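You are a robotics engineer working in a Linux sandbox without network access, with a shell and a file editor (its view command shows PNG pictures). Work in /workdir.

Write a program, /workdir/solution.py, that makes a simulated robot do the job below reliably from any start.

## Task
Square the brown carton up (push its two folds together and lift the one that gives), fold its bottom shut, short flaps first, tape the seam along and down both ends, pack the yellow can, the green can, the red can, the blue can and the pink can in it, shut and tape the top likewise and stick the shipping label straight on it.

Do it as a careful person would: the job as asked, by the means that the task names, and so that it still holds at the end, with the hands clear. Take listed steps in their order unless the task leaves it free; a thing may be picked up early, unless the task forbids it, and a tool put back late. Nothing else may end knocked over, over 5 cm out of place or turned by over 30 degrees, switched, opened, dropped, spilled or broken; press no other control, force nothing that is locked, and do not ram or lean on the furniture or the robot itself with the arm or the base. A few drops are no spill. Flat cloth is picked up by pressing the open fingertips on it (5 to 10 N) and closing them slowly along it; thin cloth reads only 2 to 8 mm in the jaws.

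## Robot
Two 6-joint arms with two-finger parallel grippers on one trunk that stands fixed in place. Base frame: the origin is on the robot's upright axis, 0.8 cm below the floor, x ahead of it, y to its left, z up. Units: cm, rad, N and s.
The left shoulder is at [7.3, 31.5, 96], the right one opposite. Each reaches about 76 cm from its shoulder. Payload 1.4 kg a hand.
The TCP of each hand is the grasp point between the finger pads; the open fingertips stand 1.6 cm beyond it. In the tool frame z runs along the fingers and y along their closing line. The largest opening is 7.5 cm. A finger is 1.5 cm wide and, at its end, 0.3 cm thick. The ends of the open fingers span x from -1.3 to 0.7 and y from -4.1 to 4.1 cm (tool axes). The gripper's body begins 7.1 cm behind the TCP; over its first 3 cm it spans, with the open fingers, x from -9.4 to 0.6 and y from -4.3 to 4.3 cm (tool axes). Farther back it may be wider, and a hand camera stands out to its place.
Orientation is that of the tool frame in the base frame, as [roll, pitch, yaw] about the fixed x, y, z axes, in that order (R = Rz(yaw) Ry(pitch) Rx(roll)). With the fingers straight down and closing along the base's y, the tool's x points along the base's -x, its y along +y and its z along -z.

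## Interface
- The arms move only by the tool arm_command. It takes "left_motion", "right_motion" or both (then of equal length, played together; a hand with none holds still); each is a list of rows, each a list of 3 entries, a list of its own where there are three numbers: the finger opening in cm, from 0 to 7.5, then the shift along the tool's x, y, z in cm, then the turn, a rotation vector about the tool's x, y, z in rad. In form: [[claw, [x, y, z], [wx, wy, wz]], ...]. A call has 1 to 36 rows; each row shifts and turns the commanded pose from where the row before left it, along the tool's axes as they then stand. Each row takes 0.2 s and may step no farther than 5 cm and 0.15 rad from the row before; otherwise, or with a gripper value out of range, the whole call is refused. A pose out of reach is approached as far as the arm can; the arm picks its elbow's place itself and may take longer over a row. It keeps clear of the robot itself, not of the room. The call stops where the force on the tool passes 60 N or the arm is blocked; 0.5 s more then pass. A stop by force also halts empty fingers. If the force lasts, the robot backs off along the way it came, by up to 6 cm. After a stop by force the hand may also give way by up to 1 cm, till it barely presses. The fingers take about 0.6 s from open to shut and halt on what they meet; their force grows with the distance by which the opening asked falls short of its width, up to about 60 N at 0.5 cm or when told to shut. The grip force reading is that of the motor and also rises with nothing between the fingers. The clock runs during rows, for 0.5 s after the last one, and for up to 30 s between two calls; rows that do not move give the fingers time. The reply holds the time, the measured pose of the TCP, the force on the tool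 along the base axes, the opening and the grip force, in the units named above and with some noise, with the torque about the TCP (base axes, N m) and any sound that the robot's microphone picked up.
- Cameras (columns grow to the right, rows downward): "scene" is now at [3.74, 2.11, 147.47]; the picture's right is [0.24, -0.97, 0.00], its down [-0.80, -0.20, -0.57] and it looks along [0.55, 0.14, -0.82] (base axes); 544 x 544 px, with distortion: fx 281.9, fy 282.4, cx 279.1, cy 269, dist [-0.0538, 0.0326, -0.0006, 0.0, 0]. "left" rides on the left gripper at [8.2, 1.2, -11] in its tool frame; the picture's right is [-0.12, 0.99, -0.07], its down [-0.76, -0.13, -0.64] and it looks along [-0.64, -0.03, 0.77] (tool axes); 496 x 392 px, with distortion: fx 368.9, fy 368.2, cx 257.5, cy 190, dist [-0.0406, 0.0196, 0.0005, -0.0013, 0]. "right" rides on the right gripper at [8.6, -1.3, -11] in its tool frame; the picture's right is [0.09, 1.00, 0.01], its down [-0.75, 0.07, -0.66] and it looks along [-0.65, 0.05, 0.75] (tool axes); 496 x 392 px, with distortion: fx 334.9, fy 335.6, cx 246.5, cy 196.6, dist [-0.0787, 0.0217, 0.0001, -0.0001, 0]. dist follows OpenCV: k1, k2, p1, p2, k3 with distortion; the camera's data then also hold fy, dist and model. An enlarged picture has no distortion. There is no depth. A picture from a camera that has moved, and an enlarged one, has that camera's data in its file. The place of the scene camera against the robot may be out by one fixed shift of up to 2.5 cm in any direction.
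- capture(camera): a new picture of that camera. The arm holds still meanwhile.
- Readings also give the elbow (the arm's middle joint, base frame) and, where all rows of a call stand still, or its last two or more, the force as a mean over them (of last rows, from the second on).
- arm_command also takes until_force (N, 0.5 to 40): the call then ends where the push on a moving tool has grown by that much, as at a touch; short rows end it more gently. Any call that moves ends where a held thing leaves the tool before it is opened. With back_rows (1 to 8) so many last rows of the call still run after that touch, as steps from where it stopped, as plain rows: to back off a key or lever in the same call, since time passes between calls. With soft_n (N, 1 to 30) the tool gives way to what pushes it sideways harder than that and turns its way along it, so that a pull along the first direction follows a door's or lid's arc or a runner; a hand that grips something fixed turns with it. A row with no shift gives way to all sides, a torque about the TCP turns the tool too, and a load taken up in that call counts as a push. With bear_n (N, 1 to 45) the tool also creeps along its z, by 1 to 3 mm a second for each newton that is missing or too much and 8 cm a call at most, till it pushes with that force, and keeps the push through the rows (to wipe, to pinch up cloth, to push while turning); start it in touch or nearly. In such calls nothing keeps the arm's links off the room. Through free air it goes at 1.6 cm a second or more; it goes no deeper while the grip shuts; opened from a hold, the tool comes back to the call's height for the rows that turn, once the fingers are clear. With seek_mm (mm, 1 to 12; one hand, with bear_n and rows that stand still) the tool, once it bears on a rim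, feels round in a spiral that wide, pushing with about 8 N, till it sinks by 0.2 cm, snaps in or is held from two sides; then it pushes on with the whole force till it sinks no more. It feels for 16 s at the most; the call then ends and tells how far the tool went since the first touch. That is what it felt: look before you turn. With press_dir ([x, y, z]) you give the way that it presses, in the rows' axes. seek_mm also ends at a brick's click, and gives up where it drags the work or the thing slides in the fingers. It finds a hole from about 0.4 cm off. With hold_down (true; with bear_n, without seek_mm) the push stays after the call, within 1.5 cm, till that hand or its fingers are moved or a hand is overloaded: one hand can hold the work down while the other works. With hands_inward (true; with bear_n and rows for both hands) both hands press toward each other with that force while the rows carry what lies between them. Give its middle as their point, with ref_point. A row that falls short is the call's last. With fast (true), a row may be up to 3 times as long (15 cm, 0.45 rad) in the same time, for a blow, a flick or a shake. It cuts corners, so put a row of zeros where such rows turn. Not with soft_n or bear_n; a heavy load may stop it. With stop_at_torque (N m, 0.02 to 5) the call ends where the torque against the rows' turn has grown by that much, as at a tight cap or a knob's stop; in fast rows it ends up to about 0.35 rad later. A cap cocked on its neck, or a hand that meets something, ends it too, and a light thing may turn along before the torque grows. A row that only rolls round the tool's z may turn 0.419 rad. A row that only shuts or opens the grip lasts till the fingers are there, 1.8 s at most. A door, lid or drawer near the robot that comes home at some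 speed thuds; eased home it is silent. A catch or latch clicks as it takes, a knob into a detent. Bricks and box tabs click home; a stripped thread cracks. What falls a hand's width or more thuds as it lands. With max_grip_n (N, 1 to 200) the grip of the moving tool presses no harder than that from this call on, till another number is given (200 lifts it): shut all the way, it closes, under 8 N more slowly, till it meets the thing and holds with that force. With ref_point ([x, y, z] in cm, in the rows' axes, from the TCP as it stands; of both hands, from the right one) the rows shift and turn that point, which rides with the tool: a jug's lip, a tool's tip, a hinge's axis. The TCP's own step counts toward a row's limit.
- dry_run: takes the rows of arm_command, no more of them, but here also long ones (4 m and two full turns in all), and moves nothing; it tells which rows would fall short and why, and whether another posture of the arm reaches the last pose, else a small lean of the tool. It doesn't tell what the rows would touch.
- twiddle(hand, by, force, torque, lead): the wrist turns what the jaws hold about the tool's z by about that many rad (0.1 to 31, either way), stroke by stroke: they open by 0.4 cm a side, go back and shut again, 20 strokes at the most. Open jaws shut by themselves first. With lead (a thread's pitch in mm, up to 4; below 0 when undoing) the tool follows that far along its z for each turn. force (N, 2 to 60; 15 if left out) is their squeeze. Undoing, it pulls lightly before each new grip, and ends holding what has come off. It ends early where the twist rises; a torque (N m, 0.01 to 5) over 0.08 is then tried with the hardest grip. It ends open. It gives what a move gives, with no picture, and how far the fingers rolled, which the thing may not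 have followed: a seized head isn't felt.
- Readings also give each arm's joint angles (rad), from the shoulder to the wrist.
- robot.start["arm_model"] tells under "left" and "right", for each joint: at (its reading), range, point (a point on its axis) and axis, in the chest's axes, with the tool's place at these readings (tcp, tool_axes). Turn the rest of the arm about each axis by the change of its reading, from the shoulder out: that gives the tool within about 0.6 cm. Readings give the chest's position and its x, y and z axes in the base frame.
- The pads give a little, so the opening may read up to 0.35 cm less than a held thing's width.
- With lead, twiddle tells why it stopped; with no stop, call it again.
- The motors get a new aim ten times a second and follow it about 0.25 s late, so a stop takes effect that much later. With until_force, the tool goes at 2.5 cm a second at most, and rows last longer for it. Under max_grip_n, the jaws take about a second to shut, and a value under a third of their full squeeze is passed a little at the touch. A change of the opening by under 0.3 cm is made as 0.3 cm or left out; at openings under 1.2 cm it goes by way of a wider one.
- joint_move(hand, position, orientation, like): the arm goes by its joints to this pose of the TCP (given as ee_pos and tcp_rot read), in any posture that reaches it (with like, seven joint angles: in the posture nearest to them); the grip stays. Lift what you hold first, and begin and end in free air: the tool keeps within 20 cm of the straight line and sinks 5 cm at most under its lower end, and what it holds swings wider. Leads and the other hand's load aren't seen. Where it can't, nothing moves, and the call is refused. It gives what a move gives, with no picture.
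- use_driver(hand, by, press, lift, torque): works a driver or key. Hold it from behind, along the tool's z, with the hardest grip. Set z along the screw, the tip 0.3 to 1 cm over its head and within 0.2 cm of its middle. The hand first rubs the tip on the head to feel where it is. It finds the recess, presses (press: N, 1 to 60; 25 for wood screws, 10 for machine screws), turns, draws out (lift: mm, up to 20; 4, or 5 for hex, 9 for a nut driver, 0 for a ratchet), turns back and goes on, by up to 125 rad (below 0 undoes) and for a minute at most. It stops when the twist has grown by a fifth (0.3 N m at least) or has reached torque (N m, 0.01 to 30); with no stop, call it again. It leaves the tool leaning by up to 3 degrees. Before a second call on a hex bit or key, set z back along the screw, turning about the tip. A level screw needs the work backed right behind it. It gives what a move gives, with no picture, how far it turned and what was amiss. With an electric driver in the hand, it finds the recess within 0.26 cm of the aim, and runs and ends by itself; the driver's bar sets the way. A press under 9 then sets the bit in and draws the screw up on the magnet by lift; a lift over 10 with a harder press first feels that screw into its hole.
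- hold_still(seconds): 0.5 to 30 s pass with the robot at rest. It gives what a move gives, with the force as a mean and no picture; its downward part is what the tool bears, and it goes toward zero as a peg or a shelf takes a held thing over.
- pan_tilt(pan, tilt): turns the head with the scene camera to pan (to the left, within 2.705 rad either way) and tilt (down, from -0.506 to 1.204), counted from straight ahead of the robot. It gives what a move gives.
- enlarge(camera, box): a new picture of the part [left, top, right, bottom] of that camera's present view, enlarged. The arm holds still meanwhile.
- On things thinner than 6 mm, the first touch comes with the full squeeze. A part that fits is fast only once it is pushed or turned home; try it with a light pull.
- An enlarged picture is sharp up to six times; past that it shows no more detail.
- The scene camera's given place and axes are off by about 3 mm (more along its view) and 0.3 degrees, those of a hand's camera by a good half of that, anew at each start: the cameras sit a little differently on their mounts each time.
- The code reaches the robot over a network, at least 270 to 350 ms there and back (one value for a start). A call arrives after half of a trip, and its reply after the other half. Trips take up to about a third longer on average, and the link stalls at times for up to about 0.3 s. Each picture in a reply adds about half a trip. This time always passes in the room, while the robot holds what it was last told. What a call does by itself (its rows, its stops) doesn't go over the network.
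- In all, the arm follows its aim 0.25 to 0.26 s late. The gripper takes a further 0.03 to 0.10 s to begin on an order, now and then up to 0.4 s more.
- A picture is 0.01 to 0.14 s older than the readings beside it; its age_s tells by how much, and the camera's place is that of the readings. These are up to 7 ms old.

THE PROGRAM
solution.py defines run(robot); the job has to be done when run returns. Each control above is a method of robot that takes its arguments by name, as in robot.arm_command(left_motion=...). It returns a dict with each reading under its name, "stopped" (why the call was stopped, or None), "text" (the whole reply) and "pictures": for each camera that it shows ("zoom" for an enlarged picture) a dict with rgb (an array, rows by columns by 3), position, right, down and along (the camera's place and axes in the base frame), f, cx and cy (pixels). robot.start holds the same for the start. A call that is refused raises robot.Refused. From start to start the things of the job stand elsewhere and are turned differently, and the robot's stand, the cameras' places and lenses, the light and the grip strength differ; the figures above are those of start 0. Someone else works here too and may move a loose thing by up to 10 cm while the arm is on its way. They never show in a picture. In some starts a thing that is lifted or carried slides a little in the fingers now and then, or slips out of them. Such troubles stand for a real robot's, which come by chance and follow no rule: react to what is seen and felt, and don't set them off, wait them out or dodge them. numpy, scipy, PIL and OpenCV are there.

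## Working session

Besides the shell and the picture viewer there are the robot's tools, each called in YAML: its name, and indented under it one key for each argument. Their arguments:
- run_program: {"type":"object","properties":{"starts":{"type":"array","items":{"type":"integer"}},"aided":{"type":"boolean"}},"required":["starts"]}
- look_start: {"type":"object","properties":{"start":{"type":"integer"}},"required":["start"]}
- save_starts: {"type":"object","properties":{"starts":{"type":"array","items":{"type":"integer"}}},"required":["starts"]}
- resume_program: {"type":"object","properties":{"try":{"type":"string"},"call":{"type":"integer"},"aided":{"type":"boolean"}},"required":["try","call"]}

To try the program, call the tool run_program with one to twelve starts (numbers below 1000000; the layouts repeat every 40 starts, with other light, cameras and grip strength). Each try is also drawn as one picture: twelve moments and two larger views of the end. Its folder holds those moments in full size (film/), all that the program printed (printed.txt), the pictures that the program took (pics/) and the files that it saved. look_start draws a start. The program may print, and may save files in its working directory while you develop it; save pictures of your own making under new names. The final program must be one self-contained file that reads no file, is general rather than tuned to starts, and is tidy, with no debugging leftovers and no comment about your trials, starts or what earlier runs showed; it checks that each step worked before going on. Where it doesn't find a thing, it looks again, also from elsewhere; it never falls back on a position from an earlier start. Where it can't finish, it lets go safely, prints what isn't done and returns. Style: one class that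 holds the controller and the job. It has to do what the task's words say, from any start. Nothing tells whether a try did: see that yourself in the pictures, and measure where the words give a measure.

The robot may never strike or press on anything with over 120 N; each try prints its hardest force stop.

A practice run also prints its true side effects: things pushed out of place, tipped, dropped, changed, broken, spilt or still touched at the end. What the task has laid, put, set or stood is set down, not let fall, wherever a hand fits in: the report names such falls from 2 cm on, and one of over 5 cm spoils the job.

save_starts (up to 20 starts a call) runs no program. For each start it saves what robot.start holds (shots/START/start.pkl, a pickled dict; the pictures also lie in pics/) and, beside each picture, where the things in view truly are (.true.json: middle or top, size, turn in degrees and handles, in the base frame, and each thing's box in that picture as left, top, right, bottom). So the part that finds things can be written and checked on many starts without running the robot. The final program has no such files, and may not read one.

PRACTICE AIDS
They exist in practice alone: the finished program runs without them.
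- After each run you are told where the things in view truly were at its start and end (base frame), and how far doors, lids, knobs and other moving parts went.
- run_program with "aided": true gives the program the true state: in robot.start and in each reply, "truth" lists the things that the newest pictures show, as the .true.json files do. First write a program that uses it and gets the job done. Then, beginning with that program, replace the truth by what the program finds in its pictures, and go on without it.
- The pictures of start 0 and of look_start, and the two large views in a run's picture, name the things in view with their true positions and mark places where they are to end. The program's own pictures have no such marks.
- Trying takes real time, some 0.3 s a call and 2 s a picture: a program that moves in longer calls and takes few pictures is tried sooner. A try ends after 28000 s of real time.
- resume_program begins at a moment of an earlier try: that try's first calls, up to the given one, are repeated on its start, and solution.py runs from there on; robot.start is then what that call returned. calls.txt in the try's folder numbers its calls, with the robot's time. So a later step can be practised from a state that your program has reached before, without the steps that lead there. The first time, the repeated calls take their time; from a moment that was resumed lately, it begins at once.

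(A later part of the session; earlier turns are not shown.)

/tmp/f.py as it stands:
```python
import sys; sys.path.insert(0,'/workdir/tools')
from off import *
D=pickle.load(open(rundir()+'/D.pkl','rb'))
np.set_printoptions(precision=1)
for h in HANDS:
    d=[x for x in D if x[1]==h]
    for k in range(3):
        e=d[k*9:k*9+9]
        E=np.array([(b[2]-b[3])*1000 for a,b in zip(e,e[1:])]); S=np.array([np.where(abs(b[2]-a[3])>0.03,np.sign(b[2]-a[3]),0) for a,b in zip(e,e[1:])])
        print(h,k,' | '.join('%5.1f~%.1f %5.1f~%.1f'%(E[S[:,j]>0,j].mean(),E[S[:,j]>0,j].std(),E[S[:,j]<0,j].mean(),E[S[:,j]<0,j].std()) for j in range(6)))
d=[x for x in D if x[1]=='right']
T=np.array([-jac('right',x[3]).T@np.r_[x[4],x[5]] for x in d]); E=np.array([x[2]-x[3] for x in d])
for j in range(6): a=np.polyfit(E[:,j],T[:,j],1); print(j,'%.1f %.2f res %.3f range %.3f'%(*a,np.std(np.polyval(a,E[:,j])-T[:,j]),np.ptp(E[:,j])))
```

```bash
cd /workdir; ls; ls src x tools exp; cat src/00_head.py
```

```text
core.py
exp
lib0.py
pics
runs
shots
solution.py
src
start0
tools
x
exp:
e01.py
e02.py
e03.py
e04.py
e05.py
e06.py
e07.py
e08.py
e09.py
e10.py
e11.py
e12.py
e13.py
e14.py
e15.py
e16.py
e17.py
e18.py
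e19.py
e20.py
e21.py
e22.py
e23.py
e24.py
e25.py
e26.py
e27.py
e28.py
e29.py
e30.py
e31.py
e32.py
e33.py
e34.py
e35.py
e36.py
e37.py
e38.py
e39.py
e40.py
inc1.py

src:
00_head.py
10_motion.py
20_calib.py
dev.py
helpers.py

tools:
b.py
cal3.py
cal4.py
cal_ba.py
cal_ba2.py
cal_data.py
fake.py
fitballs.py
last.sh
layouts.py
mk.py
mont.py
o.py
off.py

x:
cal.py
"""Sets up a flat carton, packs five cans in it, tapes it shut and labels it.

Units are cm, N and rad in the base frame; the angles of flaps and leans are in degrees.
An "aim" is a tuple (TCP position, tool axes, finger opening, force to exert).
A "box" is a tuple (middle, axes, half sizes).
"""
import cv2
import numpy as np
from scipy.ndimage import map_coordinates
from scipy.spatial.transform import Rotation

rad, deg, norm = np.radians, np.degrees, np.linalg.norm
EYE = np.eye(3)
X, Y, Z = EYE
NIL = np.zeros(3)


def vec(*values):
    return np.array(values, float)


# The robot
HANDS = ('left', 'right')
SIDE = {'left': -1.0, 'right': 1.0}
OTHER = {'left': 'right', 'right': 'left'}
JOINT_LOW = vec(-2.583, -1.536, 0.035, -1.536, 0.035, -2.059)
JOINT_HIGH = vec(3.019, 2.059, 3.054, 1.536, 3.107, 2.059)
JOINT_STIFFNESS = vec(80, 80, 80, 10, 10, 10)
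JOINT_LEVER = vec(45, 45, 35, 22, 17, 9)
PARKED = vec(-0.75, 0.1, 1.5, 1.2, 1.57, 0)
WRIST_TO_TCP = vec(4.4, 0, 16.63)
FINGERTIP = vec(0, 0, 1.6)
TRUNK = [(vec(0, 0, 81.5), EYE, vec(16.2, 45, 3)), (vec(5, 30, 90), EYE, vec(5, 5, 8)),
         (vec(5, -30, 90), EYE, vec(5, 5, 8)), (vec(-5, 0, 115), EYE, vec(4, 4, 35)),
         (vec(2, 0, 150), EYE, vec(7, 7, 7))]
#CONSTANTS


def unit(v):
    return v / norm(v, axis=-1, keepdims=True)


def rotation(rotvec):
    return Rotation.from_rotvec(rotvec).as_matrix()


def rotvec_of(matrix):
    return Rotation.from_matrix(matrix).as_rotvec()


def turn(axis, angle):
    """Rotation about the coordinate axis 0, 1 or 2, for one angle or an array of them."""
    i, j = (axis + 1) % 3, (axis + 2) % 3
    m = np.zeros(np.shape(angle) + (3, 3))
    m[..., axis, axis] = 1
    m[..., i, i] = m[..., j, j] = np.cos(angle)
    m[..., j, i] = np.sin(angle)
    m[..., i, j] = -m[..., j, i]
    return m


def frame(z, x):
    """Axes with the given z, and x as near to the given one as can be."""
    z = unit(z)
    x = unit(x - z * (z @ x))
    return np.column_stack([x, np.cross(z, x), z])


def shoulder(hand):
    return vec(6, -30 * SIDE[hand], 96)


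def links(hand, q):
    """Origin and axes of upper arm, forearm, wrist, hand and tool, for one posture or many."""
    s = SIDE[hand]
    base = turn(2, s * q[..., 0])
    upper = base @ turn(1, q[..., 1])
    fore = upper @ turn(1, q[..., 2])
    wrist = fore @ turn(1, q[..., 3])
    tool = wrist @ turn(0, s * (q[..., 4] - np.pi / 2)) @ turn(2, s * q[..., 5])
    steps = [base @ vec(2, 0, 0), upper @ vec(0, 0, 26.4), fore @ vec(-6, 0, 24.5), wrist @ vec(0, 0, 7.4),
             tool @ WRIST_TO_TCP]
    return list(zip(shoulder(hand) + np.cumsum(steps, axis=0), (upper, fore, wrist, tool, tool)))


def forward(hand, q):
    return links(hand, q)[-1]


def inverse(hand, p, axes):
    """Joint angles for a tool pose, and their margin to the limits (below 0: out of reach)."""
    s = SIDE[hand]
    w = p - axes @ WRIST_TO_TCP - shoulder(hand)
    swing = np.arctan2(w[1], w[0])
    m = turn(2, -swing) @ axes
    pitch = (np.arctan2(m[0, 2], m[2, 2]) + 0.5) % (2 * np.pi) - 0.5
    out, up = np.hypot(w[0], w[1]) - 2 - 7.4 * np.sin(pitch), w[2] - 7.4 * np.cos(pitch)
    upper, fore, span = 26.4, 25.224, np.hypot(out, up)
    bend = np.arccos(np.clip((span ** 2 - upper ** 2 - fore ** 2) / (2 * upper * fore), -1, 1))
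    lift = np.arctan2(out, up) - np.arctan2(fore * np.sin(bend), upper + fore * np.cos(bend))
    elbow = bend + 0.2402
    q = vec(s * swing, lift, elbow, pitch - lift - elbow, np.pi / 2 - s * np.arcsin(np.clip(m[1, 2], -1, 1)),
            s * np.arctan2(m[1, 0], m[1, 1]))
    return q, min((q - JOINT_LOW).min(), (JOINT_HIGH - q).min(), (upper + fore - span) / 10)


def jacobian(hand, q, point):
    """Motion (m) of a point on the tool for each joint's turn."""
    (p0, upper), (p1, _), (p2, wrist), (p3, tool), _ = links(hand, q)
    s, y = SIDE[hand], upper[:, 1]
    axes = np.array([s * Z, y, y, y, s * wrist[:, 0], s * tool[:, 2]])
    return np.cross(axes, point - np.array([shoulder(hand), p0, p1, p2, p3, p3])).T / 100


def hand_balls(opening):
    """Balls (x, y, z, radius) in the tool frame that cover the gripper and its camera."""
    w = opening / 2
    half = np.array([(-0.3, w + 0.1, 0.8, 0.9), (-1, w + 0.2, -1.5, 1.5), (-1.8, w + 0.4, -4.3, 2.3),
                     (-5, w + 0.6, -6, 2), (-1.7, 2, -9, 2.9), (-7, 2, -9, 2.9)])
    middle = [(-4.4, 0, -13, 3.5), (-4.4, 0, -17, 4.5), (8.4, 0, -11, 2.8), (3.5, 0, -11.5, 1.6)]
    return np.vstack([middle, half, half * vec(1, -1, 1, 1)])


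def arm_balls(hand, postures, balls):
    """Middles and radii of balls that cover the arm and the given balls on its tool."""
    _, (elbow, fore), (_, wrist), (neck, _), (p, tool) = links(hand, postures)
    arm = [elbow, neck + wrist @ vec(-6.7, 0, 0)] + [elbow + fore @ vec(-6, 0, z) for z in (4, 9, 14, 19, 24.5)]
    on_tool = p[:, None] + np.einsum('nij,kj->nki', tool, balls[:, :3])
    return np.hstack([np.stack(arm, 1), on_tool]), np.r_[5, 4.7, 4, 3.5, 3.5, 3.5, 4.5, balls[:, 3]]


def box_gap(points, box):
    middle, axes, half = box
    d = np.abs((points - middle) @ axes) - half
    return norm(np.maximum(d, 0), axis=-1) + np.minimum(d.max(-1), 0)


def project(picture, points):
    """Pixels of points of the base frame."""
    local = (points - picture['position']) @ picture['axes']
    n = local[..., :2] / local[..., 2:]
    r2 = (n ** 2).sum(-1, keepdims=True)
    return picture['centre'] + picture['focus'] * n * (1 + picture['k'][0] * r2 + picture['k'][1] * r2 ** 2)


def rays(picture, pixels):
    """Directions in the base frame that pixels look along."""
    n = seen = (pixels - picture['centre']) / picture['focus']
    for _ in range(5):
        r2 = (n ** 2).sum(-1, keepdims=True)
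        n = seen / (1 + picture['k'][0] * r2 + picture['k'][1] * r2 ** 2)
    return unit(n @ picture['axes'][:, :2].T + picture['axes'][:, 2])


def on_level(picture, pixels, height):
    """Points at a given height that pixels show."""
    d = rays(picture, pixels)
    return picture['position'] + d * (height - picture['position'][2]) / d[..., 2:]


def fit(errors, x, tolerances):
    """Gauss-Newton; errors(x) gives the measurements' errors, weighed robustly, and the priors' ones."""
    for tolerance in tolerances:
        measured, prior = errors(x)
        now = np.r_[measured, prior]
        weight = np.r_[(1 + (measured / tolerance) ** 2) ** -0.5, np.ones(len(prior))]
        slope = np.array([np.concatenate(errors(x + step)) - now for step in 1e-3 * np.eye(len(x))]) * 1e3
        x = x - np.linalg.lstsq((slope * weight).T, now * weight, rcond=None)[0]
    return x
#HELPERS


class CartonPacker:
    """The controller of both arms, the eyes and the job. A step that fails raises RuntimeError."""

    def __init__(self, robot):
        self.robot = robot
        self.reading = dict(robot.start)
        self.joint_offset = {hand: np.zeros(6) for hand in HANDS}
        self.camera_offset = np.zeros(6)
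        self.obstacles = {'table': (vec(60, 0, 43), EYE, vec(45, 90, 43))}
        self.aim, self.posture, self.commanded, self.friction = {}, {}, {}, {}
        self.held = {hand: None for hand in HANDS}
        for hand in HANDS:
            self.take_over(hand, self.opening(hand))
#INIT
```

```bash
cd /workdir; cat src/10_motion.py src/20_calib.py; for f in constants helpers init dev; do echo "#### $f"; cat src/$f.py; done
```

```text
    # ------------------------------------------------------------------ readings

    def call(self, name, **arguments):
        reply = getattr(self.robot, name)(**arguments)
        self.reading.update(reply)
        return reply

    def opening(self, hand):
        return self.reading[hand + '_opening']

    def read_pose(self, hand):
        return (vec(*self.reading[hand + '_ee_pos']),
                Rotation.from_euler('xyz', self.reading[hand + '_tcp_rot']).as_matrix())

    def joints(self, hand):
        return inverse(hand, *self.read_pose(hand))[0] + self.joint_offset[hand]

    def pose(self, hand):
        return forward(hand, self.joints(hand))

    def tip(self, hand, pose=None):
        """The point that works: between the fingertips, or on the thing held."""
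        p, axes = (pose or self.pose(hand))[:2]
        return p + axes @ (self.held[hand]['tip'] if self.held[hand] else FINGERTIP)

    def lag(self, hand):
        """Where the working point is, seen from where it is meant to be."""
        return self.tip(hand) - self.tip(hand, self.aim[hand])

    def push(self, hand):
        """The force that the working point exerts, from the give of the soft joints."""
        q, trust = self.joints(hand), 1 / vec(0.4, 1.2, 0.8, 0.1, 0.1, 0.1)
        torque = JOINT_STIFFNESS * (self.posture[hand] - q)
        lever = jacobian(hand, q, self.tip(hand)) * trust
        return self.aim[hand][3] + np.linalg.lstsq(lever.T, torque * trust, rcond=None)[0]

    # ------------------------------------------------------------------ motion

    def take_over(self, hand, opening):
        """Goes on from where the hand is, as the robot does after a stop."""
        self.commanded[hand] = self.read_pose(hand)
        self.posture[hand] = self.joints(hand)
        self.aim[hand] = (*self.pose(hand), float(np.clip(opening, 0, 7.5)), NIL)
        self.friction[hand] = np.zeros(6)

    def lead(self, hand, aim):
        """The pose to command so that the soft joints reach the aim against friction, load and force."""
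        p, axes, _, force = aim
        q = np.clip(inverse(hand, p, axes)[0], JOINT_LOW, JOINT_HIGH)
        reach = norm((p - axes @ WRIST_TO_TCP - shoulder(hand))[:2])
        most = vec(4.5, 0.39 * reach, 10, 8, 7, 7) / 1000
        self.friction[hand] = np.clip(self.friction[hand] + 2 * (q - self.posture[hand]), -most, most)
        self.posture[hand], self.aim[hand] = q, aim
        torque = force @ jacobian(hand, q, self.tip(hand, aim))
        if self.held[hand]:
            torque += self.held[hand]['weight'] * jacobian(hand, q, p + axes @ self.held[hand]['middle'])[2]
        q = q - self.joint_offset[hand] + self.friction[hand] + torque / JOINT_STIFFNESS
        q[2] = max(q[2], 0.3)
        return forward(hand, np.clip(q, JOINT_LOW + 0.02, JOINT_HIGH - 0.02))

    def play(self, paths, **options):
        """Runs lists of closely spaced aims, one list a hand, and gives the text of the replies."""
        rows = {hand: [] for hand in paths}
        for aims in zip(*paths.values()):
            steps = {}
            for hand, aim in zip(paths, aims):
                p, axes = self.commanded[hand]
                self.commanded[hand] = new = self.lead(hand, aim)
                steps[hand] = (float(aim[2]), (new[0] - p) @ axes, rotvec_of(axes.T @ new[1]))
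            n = 1 + int(max(max(norm(shift) / 4.9, norm(spin) / 0.148) for _, shift, spin in steps.values()))
            for hand, (opening, shift, spin) in steps.items():
                rows[hand] += [[opening, (shift @ rotation(spin * i / n) / n).tolist(), (spin / n).tolist()]
                               for i in range(n)]
        total = max(map(len, rows.values()))
        size = -(-total // -(-total // 36))
        text = ''
        for i in range(0, total, size):
            reply = self.call('arm_command', **{h + '_motion': rows[h][i:i + size] for h in rows}, **options)
            text += reply['text']
            if reply['stopped'] or 'out of reach' in reply['text']:
                for hand in paths:
                    self.take_over(hand, self.aim[hand][2])
                raise RuntimeError(f'a move was stopped: {reply["stopped"] or "out of reach"}')
        return text

    def move(self, left=None, right=None, step=2.5, spin=0.12, dwell=0, **options):
        """Straight moves through one aim or a list of them; step and spin are the most for a row."""
        ways = {hand: [self.aim[hand]] + (way if isinstance(way, list) else [way])
                for hand, way in zip(HANDS, (left, right)) if way is not None}
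        paths = {hand: [] for hand in ways}
        for k in range(1, max(map(len, ways.values()))):
            legs = {hand: (way[min(k, len(way)) - 1], way[min(k, len(way) - 1)]) for hand, way in ways.items()}
            n = 1 + int(max(max(norm(b[0] - a[0]) / step, norm(rotvec_of(a[1].T @ b[1])) / spin,
                                norm(b[3] - a[3]) / 3) for a, b in legs.values()) - 1e-6)
            for hand, (a, b) in legs.items():
                arc = rotvec_of(a[1].T @ b[1])
                paths[hand] += [(a[0] + (b[0] - a[0]) * t, a[1] @ rotation(arc * t), b[2], a[3] + (b[3] - a[3]) * t)
                                for t in np.arange(1, n + 1) / n]
        return self.play({hand: path + path[-1:] * dwell for hand, path in paths.items()}, **options)

    def move_both(self, aim_of, waypoints, **options):
        """Both hands through aim_of(hand, *waypoint)."""
        return self.move(**{hand: [aim_of(hand, *w) for w in waypoints] for hand in HANDS}, **options)

    def shifted(self, hand, shift=NIL, opening=None, force=NIL):
        """The hand's present aim, changed."""
        p, axes, now, _ = self.aim[hand]
        return p + shift, axes, now if opening is None else opening, force

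    def clearance(self, hand, postures, opening):
        """Least gap from the arm and its load to the other arm, the trunk and the obstacles."""
        def balls(h, w):
            return np.vstack([hand_balls(w)] + ([self.held[h]['balls']] if self.held[h] else []))

        other = OTHER[hand]
        points, radii = arm_balls(hand, np.atleast_2d(postures), balls(hand, opening))
        others, their_radii = arm_balls(other, self.posture[other][None], balls(other, self.aim[other][2]))
        gap = (norm(points[:, :, None] - others[0], axis=-1) - their_radii).min(-1) - 1
        for box in TRUNK + list(self.obstacles.values()):
            gap = np.minimum(gap, box_gap(points, box))
        return (gap - radii).min(1)

    def route(self, hand, start, goal, opening):
        """Postures that lead from start to goal round the obstacles."""
        def distance(a, b):
            return norm((a - b) * JOINT_LEVER, axis=-1)

        def free(a, b):
            q = np.linspace(a, b, int(distance(a, b) / 2) + 2)
            needed = np.minimum(ends[0] + 0.15 * distance(q, start), ends[1] + 0.15 * distance(q, goal)) - 0.2
            return (self.clearance(hand, q, opening) > np.minimum(2.5, needed)).all()

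        ends = self.clearance(hand, [start, goal], opening)
        if free(start, goal):
            return [start, goal]
        random = np.random.default_rng(0)
        trees, found = ([[start]], [[goal]]), []
        for i in range(2000):
            q = start + (goal - start) * random.uniform(-0.1, 1.1)
            q = q + random.normal(size=6) * random.uniform(2, 12 + i / 40) / JOINT_LEVER
            q = np.clip(q, JOINT_LOW + vec(0.1, 0.1, 0.5, 0.1, 0.1, 0.1), JOINT_HIGH - 0.1)
            if self.clearance(hand, q, opening)[0] < 2.5:
                continue
            grown = []
            for tree in trees:
                for path in tree[:1] + sorted(tree[1:], key=lambda branch: distance(branch[-1], q))[:1]:
                    if free(path[-1], q):
                        tree.append(path + [q])
                        grown.append(tree[-1])
                        break
            if len(grown) == 2:
                found.append(np.array(grown[0] + grown[1][-2::-1]))
            if found and i > 80:
                return min(found, key=lambda way: distance(way[1:], way[:-1]).sum())
        raise RuntimeError(f'the {hand} arm finds no free way')

    def travel(self, hand, aim):
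        """Goes through free air to an aim; the fingers change their opening half way."""
        goal, margin = inverse(hand, *aim[:2])
        if margin < 0:
            raise RuntimeError(f'the {hand} arm does not reach')
        before = self.aim[hand][2]
        way = self.route(hand, self.posture[hand], goal, max(aim[2], before))
        poses = []
        for a, b in zip(way, way[1:]):
            p, axes = forward(hand, np.linspace(a, b, 21))
            spins = rotvec_of(axes[:-1].transpose(0, 2, 1) @ axes[1:])
            n = 1 + int(20 * max(norm(np.diff(p, axis=0), axis=1).max() / 4.3, norm(spins, axis=1).max() / 0.13))
            poses += zip(*forward(hand, np.linspace(a, b, n + 1)[1:]))
        self.play({hand: [(*pose, before if i < len(poses) // 2 else aim[2], NIL) for i, pose in enumerate(poses)]})

    def park(self, *hands):
        for hand in hands:
            self.travel(hand, (*forward(hand, PARKED), 7.5, NIL))

    # ------------------------------------------------------------------ cameras

    def picture(self, camera='scene', at=None, half=None):
        """A picture with its camera's corrected pose; with at, an enlarged one of that spot of the scene."""
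        if at is None:
            raw = self.call('capture', camera=camera)['pictures'][camera]
        else:
            size = self.overview['rgb'].shape[0]
            r = min(size / 2, half * self.overview['focus'][0] / ((at - self.overview['position'])
                                                                  @ self.overview['axes'][:, 2]))
            u = np.clip(project(self.overview, at), r, size - r)
            raw = self.call('enlarge', camera=camera, box=[int(v) for v in np.r_[u - r, u + r]])['pictures']['zoom']
        position, axes = vec(*raw['position']), frame(vec(*raw['along']), vec(*raw['right']))
        if camera == 'scene':
            position, axes = position + self.camera_offset[:3], rotation(self.camera_offset[3:]) @ axes
        else:
            (read_p, read_axes), (p, true_axes) = self.read_pose(camera), self.pose(camera)
            correction = true_axes @ read_axes.T
            position, axes = p + correction @ (position - read_p), correction @ axes
        return {'rgb': np.asarray(raw['rgb'], np.uint8), 'position': position, 'axes': axes,
                'focus': vec(raw['f'], raw.get('fy', raw['f'])), 'centre': vec(raw['cx'], raw['cy']),
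                'k': raw.get('dist', (0, 0))}

    @staticmethod
    def features(picture):
        grey = cv2.normalize(cv2.cvtColor(picture['rgb'], cv2.COLOR_RGB2GRAY), None, 0, 255, cv2.NORM_MINMAX)
        points, looks = cv2.SIFT_create(1500, contrastThreshold=0.03).detectAndCompute(grey, None)
        return np.array([point.pt for point in points]), looks

    def find_leaflet(self):
        """The rough middle of the leaflet: where the table holds the most print."""
        points = on_level(self.overview, self.features(self.overview)[0], 85)
        points = points[(points[:, 0] > 45) & (norm(points[:, :2], axis=1) < 105)]
        near = norm(points[:, None] - points, axis=-1) < 18
        return points[near[near.sum(1).argmax()]].mean(0)

    def tour(self, hand, poses, opening, stops):
        """Visits some of the poses, as unlike each other as can be, and yields at each."""
        choice = np.array([q for q, margin in (inverse(hand, *pose) for pose in poses) if margin > 0.2])
        choice = choice[self.clearance(hand, choice, opening) > 3]
        chosen = [PARKED]
        for _ in range(min(stops, len(choice))):
            apart = norm((choice[:, None] - np.array(chosen)) * vec(3, 2, 2, 1, 1, 0.7), axis=-1)
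            chosen.append(choice[apart.min(1).argmax()])
        del chosen[0]
        while chosen:
            q = chosen.pop(np.abs(chosen - self.posture[hand]).max(1).argmin())
            self.travel(hand, (*forward(hand, q), opening, NIL))
            yield

    @staticmethod
    def poses_facing(hand, target):
        """Poses in which the hand's camera sees the target."""
        random = np.random.default_rng(0)
        for _ in range(1500):
            eye = random.uniform((18, -18, 94), (48, 40, 128)) * vec(1, -SIDE[hand], 1)
            axes = frame(target - eye, random.normal(size=3)) @ frame(vec(-0.54, 0, 0.84), X).T
            yield eye - axes @ vec(8.4, 0, -11), axes

    def poses_showing_tip(self, hand):
        """Poses in which the scene camera sees the shut fingers' tip against a light ground."""
        random, eye = np.random.default_rng(0), self.overview['position']
        brightness = self.overview['rgb'].max(2)
        light = cv2.erode(brightness, np.ones((21, 21))) > 0.5 * self.white.max()
        for _ in range(2500):
            tip = random.uniform((26, -12, 88), (52, 26, 103)) * vec(1, -SIDE[hand], 1)
            axes = frame(vec(0, 0.5 * SIDE[hand], -1) + 0.6 * random.normal(size=3), random.normal(size=3))
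            sight, pose = unit(tip - eye), (tip - axes @ FINGERTIP, axes)
            column, row = project(self.overview, tip).astype(int)
            q, margin = inverse(hand, *pose)
            if margin > 0.2 and light[row, column] and abs(sight @ axes[:, 2]) < 0.75:
                points, radii = arm_balls(hand, q[None], hand_balls(0))
                off = norm(np.cross(points[0] - tip - 1.5 * axes[:, 2], sight), axis=1)
                if (off > radii + 1)[radii > 1.55].all():
                    yield pose

    def sight_tip(self, hand):
        """The ray from the scene camera to the shut fingers' tip."""
        p, axes = self.pose(hand)
        picture = self.picture(at=p + axes @ FINGERTIP, half=5)
        root, end = project(picture, np.array([p, p + axes @ FINGERTIP]))
        brightness = cv2.GaussianBlur(picture['rgb'].max(2), (0, 0), 1.5)
        dark = brightness < np.percentile(brightness, (3, 80)) @ (0.6, 0.4)
        _, parts, sizes, _ = cv2.connectedComponentsWithStats(opened(dark, 9))
        if len(sizes) < 2:
            return []
        pixels = np.argwhere(parts == 1 + sizes[1:, 4].argmax())[:, ::-1]
        along = pixels @ unit(end - root)
        return [(hand, self.joints(hand), rays(picture, pixels[along > along.max() - 10].mean(0)))]

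    def sight_leaflet(self, hand, sheet, print_on_sheet):
        """Rays from the scene camera and from the hand's one (tool frame) to the same bits of print."""
        picture = self.picture(hand)
        points, looks = self.features(picture)
        pairs = cv2.BFMatcher().knnMatch(looks, print_on_sheet[1], k=2) if len(points) else []
        pairs = np.array([(a.queryIdx, a.trainIdx) for a, b in pairs if a.distance < 0.8 * b.distance])
        if len(pairs) < 15:
            return []
        here, there = points[pairs[:, 0]], print_on_sheet[0][pairs[:, 1]]
        good = np.flatnonzero(cv2.findHomography(there, here, cv2.RANSAC, 3)[1])
        if len(np.unique(there[good], axis=0)) < 12:
            return []
        good = good[np.linspace(0, len(good) - 1, min(len(good), 50)).astype(int)]
        p, axes = self.pose(hand)
        return [(hand, self.joints(hand), (picture['position'] - p) @ axes, rays(picture, here[good]) @ axes,
                 rays(sheet, there[good]))]

    def calibrate(self):
        """Finds the joints' zero errors and the scene camera's true pose from views of leaflet and fingertips."""
        self.park(*HANDS)
        self.call('pan_tilt', pan=0, tilt=0.95)
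        self.overview = self.picture()
        self.white = np.median(plan_view(self.overview, vec(50, 0, 74), EYE, (20, 55), 1).reshape(-1, 3), axis=0)
        middle = self.find_leaflet()
        self.obstacles['leaflet'] = (middle, frame(Z, middle), vec(12, 24, 15))
        sheet = self.picture(at=middle, half=24)
        print_on_sheet, views, tips = self.features(sheet), [], []
        for hand in HANDS:
            for _ in self.tour(hand, self.poses_facing(hand, middle), 7.5, 7):
                views += self.sight_leaflet(hand, sheet, print_on_sheet)
            for _ in self.tour(hand, self.poses_showing_tip(hand), 0, 10):
                tips += self.sight_tip(hand)
            self.park(hand)
        self.dump('views', (views, tips, sheet, middle))  #DEV
#### constants
#### helpers


def plan_view(picture, middle, axes, half, density):
    """The picture laid on the plane of the first two axes; columns run along the first, rows along the second."""
    a, b = (np.arange(-round(h * density), round(h * density) + 1) / density for h in half)
    pixels = project(picture, middle + a[None, :, None] * axes[:, 0] + b[:, None, None] * axes[:, 1])
    return cv2.remap(picture['rgb'], pixels.astype(np.float32), None, cv2.INTER_LINEAR)


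def opened(mask, size):
    """The mask without what is thinner than size."""
    disc = cv2.getStructuringElement(cv2.MORPH_ELLIPSE, (size, size))
    return cv2.morphologyEx(mask.astype(np.uint8), cv2.MORPH_OPEN, disc)
#### init
#### dev

import pickle, base64, json, traceback, time
np.set_printoptions(precision=2,suppress=True,linewidth=170)
class Dev(CartonPacker):
    def __init__(s,robot,state=None):
        s.n=0; super().__init__(robot); s.__dict__.update(state or {})
    def log(s,*a):
        with open('log.txt','a') as f: print(f'[{s.n}]',*[round(float(v),2) if isinstance(v,float) else v for v in a],file=f)
    def dump(s,name,v): pickle.dump(v,open(name+'.pkl','wb'))
    def save(s,tag=''):
        s.dump(f'state_{s.n}',{k:v for k,v in s.__dict__.items() if k not in('robot','reading')}|{'reading':{k:v for k,v in s.reading.items() if k!='pictures'}}); s.log('CHECKPOINT',tag,'t',s.reading['t'])
    def call(s,name,**kw):
        s.n+=1; r=super().call(name,**kw)
        if r.get('stopped'): s.log('STOP',r['stopped'])
        for l in r['text'].split('\n'):
            if l and not l.startswith(('t:','left_','right_','chest','head','left joints','right joints','stopped','taken','stops so far')) and 'times; it has' not in l and set(l[7:].split(', '))!={'rip'}: s.log('TEXT',l)
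        if r.get('truth') and r.get('pictures'): json.dump(r['truth'],open(f'truth_{s.n:03d}.json','w'))
        return r
    def lead(s,h,aim):
        m=inverse(h,*aim[:2])
        if m[1]<0 and getattr(s,'warned',0)!=s.n: s.warned=s.n; s.log('UNREACHABLE',h,aim[0],*m)
        return super().lead(h,aim)
    def picture(s,camera='scene',at=None,half=None):
        c=super().picture(camera,at,half); k=camera[0] if at is None else 'z'
        cv2.imwrite(f'p{s.n:03d}{k}.jpg',c['rgb'][...,::-1],[1,97]); s.dump(f'p{s.n:03d}{k}',{a:b for a,b in c.items() if a!='rgb'}|{'q':{h:s.joints(h) for h in HANDS},'w':{h:s.opening(h) for h in HANDS},'friction':dict(s.friction),'state':{k:v for k,v in s.__dict__.items() if k not in('robot','reading','overview')}})
        return c
    def show(s,tag='',hands=HANDS):
        s.log(tag,*[v for h in hands for v in ('|',h[0],s.tip(h).round(1),'lag',s.lag(h).round(1),'F',s.push(h).round(0),'w',s.opening(h))])
    def truth(s): return {t['name']:t for t in s.reading.get('truth',[])}
    def tell(s,tag=''):
        T=s.truth(); b=T.get('brown carton'); i=T.get('brown carton inside')
        if T: s.log(tag,'TRUE',' '.join(''.join(w[:2] for w in k.split()[2:4])+'=%.0f'%t['now'] for k,t in sorted(T.items()) if abs(t.get('now',0))>0.9 and k[-9:] not in ('back wall','ight wall')),b and (b['centre'],b['yaw'],b['tilt']),i and i['top'])
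    def snap(s,tag='',at=None,half=22):
        c=s.picture('scene',at,half); s.tell(tag); return ccat: src/constants.py: No such file or directory
cat: src/init.py: No such file or directory
```

```bash
cd /workdir; cat tools/cal4.py; echo ------; cat tools/b.py; echo ------; cat tools/o.py; echo -----; cat x/cal.py; cat tools/last.sh
```

```text
import sys; sys.path[:0]=['tools']
from o import *
def tipray(c,h):
    p,axes=forward(h,c['q'][h]); root,end=project(c,np.array([p,p+axes@FINGERTIP])); b=cv2.GaussianBlur(c['rgb'].max(2),(0,0),1.5)
    if abs(unit(p-c['position'])@axes[:,2])>0.7: return None
    j,i=np.meshgrid(np.arange(544),np.arange(544)); dark=(b<np.percentile(b,(3,80))@(0.6,0.4))&(np.hypot(j-272,i-272)<200); _,parts,sz,_=cv2.connectedComponentsWithStats(opened(dark,9))
    px=np.argwhere(parts==1+sz[1:,4].argmax())[:,::-1]; al=px@unit(end-root); k=px[al>al.max()-35]
    return rays(c,k.mean(0)) if k.std(0).max()<22 else None
def data(st):
    a=pickle.load(open(f'runs/064_start{st}/views.pkl','rb')); b=pickle.load(open(f'runs/065_start{st}/views.pkl','rb')); obs=[]
    tips=[(h,q,tipray(loadf(f),h)) for f,(h,q,d) in zip(sorted(glob.glob(f'runs/065_start{st}/p*z.jpg'))[1:],b[1])]
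    for L in (a[0],sorted(b[0]+tips,key=lambda o:o[0])):
        for i,(h,q,*o) in enumerate(L):
            prev=L[i-1][1] if i and L[i-1][0]==h else PARKED; l=links(h,q); g=-jacobian(h,q,l[3][0]+l[3][1]@vec(1,0,6))[2]
            if o[0] is not None: obs.append((h,q,-np.clip((q-prev)*30,-1,1),np.r_[0,g[1]/0.3+0.8*np.sin(q[1]),g[2]/0.3,g[3:]/0.13],o))
    return obs,b[2],b[3]
def solve(obs,sheet,middle,s0=None,**sd):
    n=len(obs); G=lambda k:sd.get(k,1e-6)
    B=dict(q=np.tile(rad([1.2,1.2,1.2,3,3,3]),2),s=np.r_[[1.2]*3,[rad(.2)]*3]*(1 if s0 is None else 0.02),pl=vec(8,.5,.5),e=np.full(6*n,rad(0.1)),sag=np.full(4,rad(G('sag'))),m=np.tile([.2]*3+[rad(.2)]*3,2),t=np.full(3,G('t')),bs=np.full(6,G('bs')),br=np.full(6,rad(G('br'))),ts=np.full(6,G('ts')),tr=np.full(6,rad(G('tr'))),f=np.full(2,G('f')))
    sig=np.concatenate(list(B.values())); F=frame(middle-sheet['position'],Z); dist=norm(middle-sheet['position']); s0=np.zeros(6) if s0 is None else s0; A=vec(-.645,0,.764)
    un=lambda x:dict(zip(B,np.split(x*sig,np.cumsum([len(b) for b in B.values()]))))
    H=np.array([o[0]=='right' for o in obs]).astype(int); Q=np.array([o[1]+o[2]*rad([.17,.04,0,0,.15,.05]) for o in obs]); Gv=np.array([o[3] for o in obs])
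    def errors(x,full=False):
        v=un(x); s=v['s']+s0; eye=sheet['position']+s[:3]; Rs=rotation(s[3:]); nrm=F@vec(*v['pl'][1:],1); out=[]; te=[]; sg=v['sag']+rad([.22,.05,.3,.3])
        q=Q+v['q'].reshape(2,6)[H]+(not full)*v['e'].reshape(-1,6)+np.r_[0,sg,0]*Gv
        for k,h in enumerate(HANDS):
            P,RR=forward(h,q); Rb=rotation(v['br'][3*k:][:3]); P=(P-shoulder(h))@Rb.T+shoulder(h)+v['bs'][3*k:][:3]+RR@v['ts'][3*k:][:3]; RR=Rb@RR@rotation(v['tr'][3*k:][:3]); m=v['m'][6*k:][:6]; Rm=rotation(m[3:])
            for i in np.flatnonzero(H==k):
                o=obs[i][4]; p,R=P[i],RR[i]; ds=o[-1]@Rs.T
                if len(o)==1: u=p+R@(vec(0,0,1.2)+v['t'])-eye; te.append(u-ds*(u@ds)); out.append(te[-1]/0.08); continue
                out.append((unit(eye+ds*((dist+v['pl'][0])/(ds@nrm))[:,None]-p-R@(o[0]+m[:3]))-unit(o[1]+v['f'][k]*np.outer(o[1]@A,A))@(R@Rm).T).ravel()*500)
        return norm(te,axis=1) if full else (np.concatenate(out),x)
    x=fit(errors,np.zeros(len(sig)),[100,20,4,1.5,1.5])
    return un(x),errors(x,True),x@x+np.log1p((errors(x)[0]/1.5)**2).sum()*2.25
if __name__=='__main__':
  for st in (18,3,10,17):
    a=data(st); s0=pickle.load(open(f'/tmp/s{st}.pkl','rb'))
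    for sd in ({},dict(sag=.5),dict(bs=1),dict(br=1),dict(ts=1,tr=3),dict(bs=1,br=1,ts=1,tr=3)):
        v,e,p=solve(*a,s0,**sd); print(st,'cost %.0f'%p,'tip %.2f'%np.median(e),*[f'{k} {(deg(v[k]) if k in "sag br tr" else v[k]).round(1)}' for k in sd])
------
#!/usr/bin/env python3
# b.py x/file.py [run call] -> dev build ; b.py final -> clean build.  Always writes core.py (dev classes) for offline use
import sys,base64,glob,re,os
os.chdir('/workdir'); rd=lambda f:open(f).read() if os.path.exists(f) else ''
code=''.join(rd(f) for f in sorted(glob.glob('src/[0-9]*.py')))
for k in ('CONSTANTS','HELPERS','INIT'): code=code.replace('#'+k+'\n',rd(f'src/{k.lower()}.py'))
open('core.py','w').write(code+rd('src/dev.py'))
if len(sys.argv)<2: sys.exit()
if sys.argv[1]=='final': code=re.sub(r'^.*#DEV\n','',code,flags=re.M)
else:
    st='STATE=None\n'
    if len(sys.argv)>2:
        d=glob.glob('runs/'+sys.argv[2]+('' if 'start' in sys.argv[2] else '*'))[0]
        import zlib
        st='import zlib\nSTATE=pickle.loads(zlib.decompress(base64.b64decode(%r)))\n'%base64.b64encode(zlib.compress(open(f'{d}/state_{sys.argv[3]}.pkl','rb').read())).decode()
    src=re.sub(r'^#include (\S+)$',lambda m:rd(m.group(1)),rd(sys.argv[1]),flags=re.M)
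    code+=rd('src/dev.py')+st+src
compile(code,'s','exec'); open('solution.py','w').write(code)
------
import sys,glob,os; sys.path.insert(0,'/workdir'); os.environ['OMP_NUM_THREADS']='1'
from core import *
def rundir(r=None): return sorted(glob.glob('/workdir/runs/*'),key=os.path.getmtime)[-1] if r is None else glob.glob('/workdir/runs/'+str(r).zfill(3)+('' if 'start' in str(r) else '_*'))[0]
def loadf(f):
    c=pickle.load(open(f[:-4]+'.pkl','rb')); c['rgb']=cv2.imread(f)[...,::-1].copy(); t=os.path.dirname(f)+'/truth_'+os.path.basename(f)[1:-5]+'.json'
    c['truth']={a['name']:a for a in json.load(open(t))} if os.path.exists(t) else {}; return c
def loadp(run,n): return loadf(glob.glob(rundir(run)+'/p%03d?.jpg'%n)[0])
def shot_truth(k):
    return {t['name']:t for f in glob.glob(f'/workdir/shots/{k}/pics/*.true.json') for t in json.load(open(f))['things']}
def draw(im,c,P,col=(0,255,255),r=1):
    for u in project(c,np.array(P)).reshape(-1,2): cv2.circle(im,(int(u[0]*8),int(u[1]*8)),r*8,col,-1,cv2.LINE_AA,3)
def sheet(ims,cols,size=None,f='/tmp/m.jpg'):
    ims=[cv2.resize(i,size,interpolation=cv2.INTER_AREA) for i in ims] if size else list(ims); ims+=[ims[0]*0]*(-len(ims)%cols)
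    cv2.imwrite(f,np.vstack([np.hstack(ims[i:i+cols]) for i in range(0,len(ims),cols)]))
-----
def run(robot):
    s=Dev(robot); s.calibrate(); s.picture()
    for k,t in s.truth().items():
        if 'can' in k or k=='shipping label': s.picture(at=vec(*t['centre']),half=9)
        if k=='red tape gun': s.picture(at=vec(*t['centre']),half=20)
        if k=='brown carton': s.picture(at=vec(*t['centre'])+turn(2,rad(t['yaw']))@X*7.5,half=26)
#!/bin/bash
ls -d /workdir/runs/* | sort -t/ -k4 -n | tail -1
```

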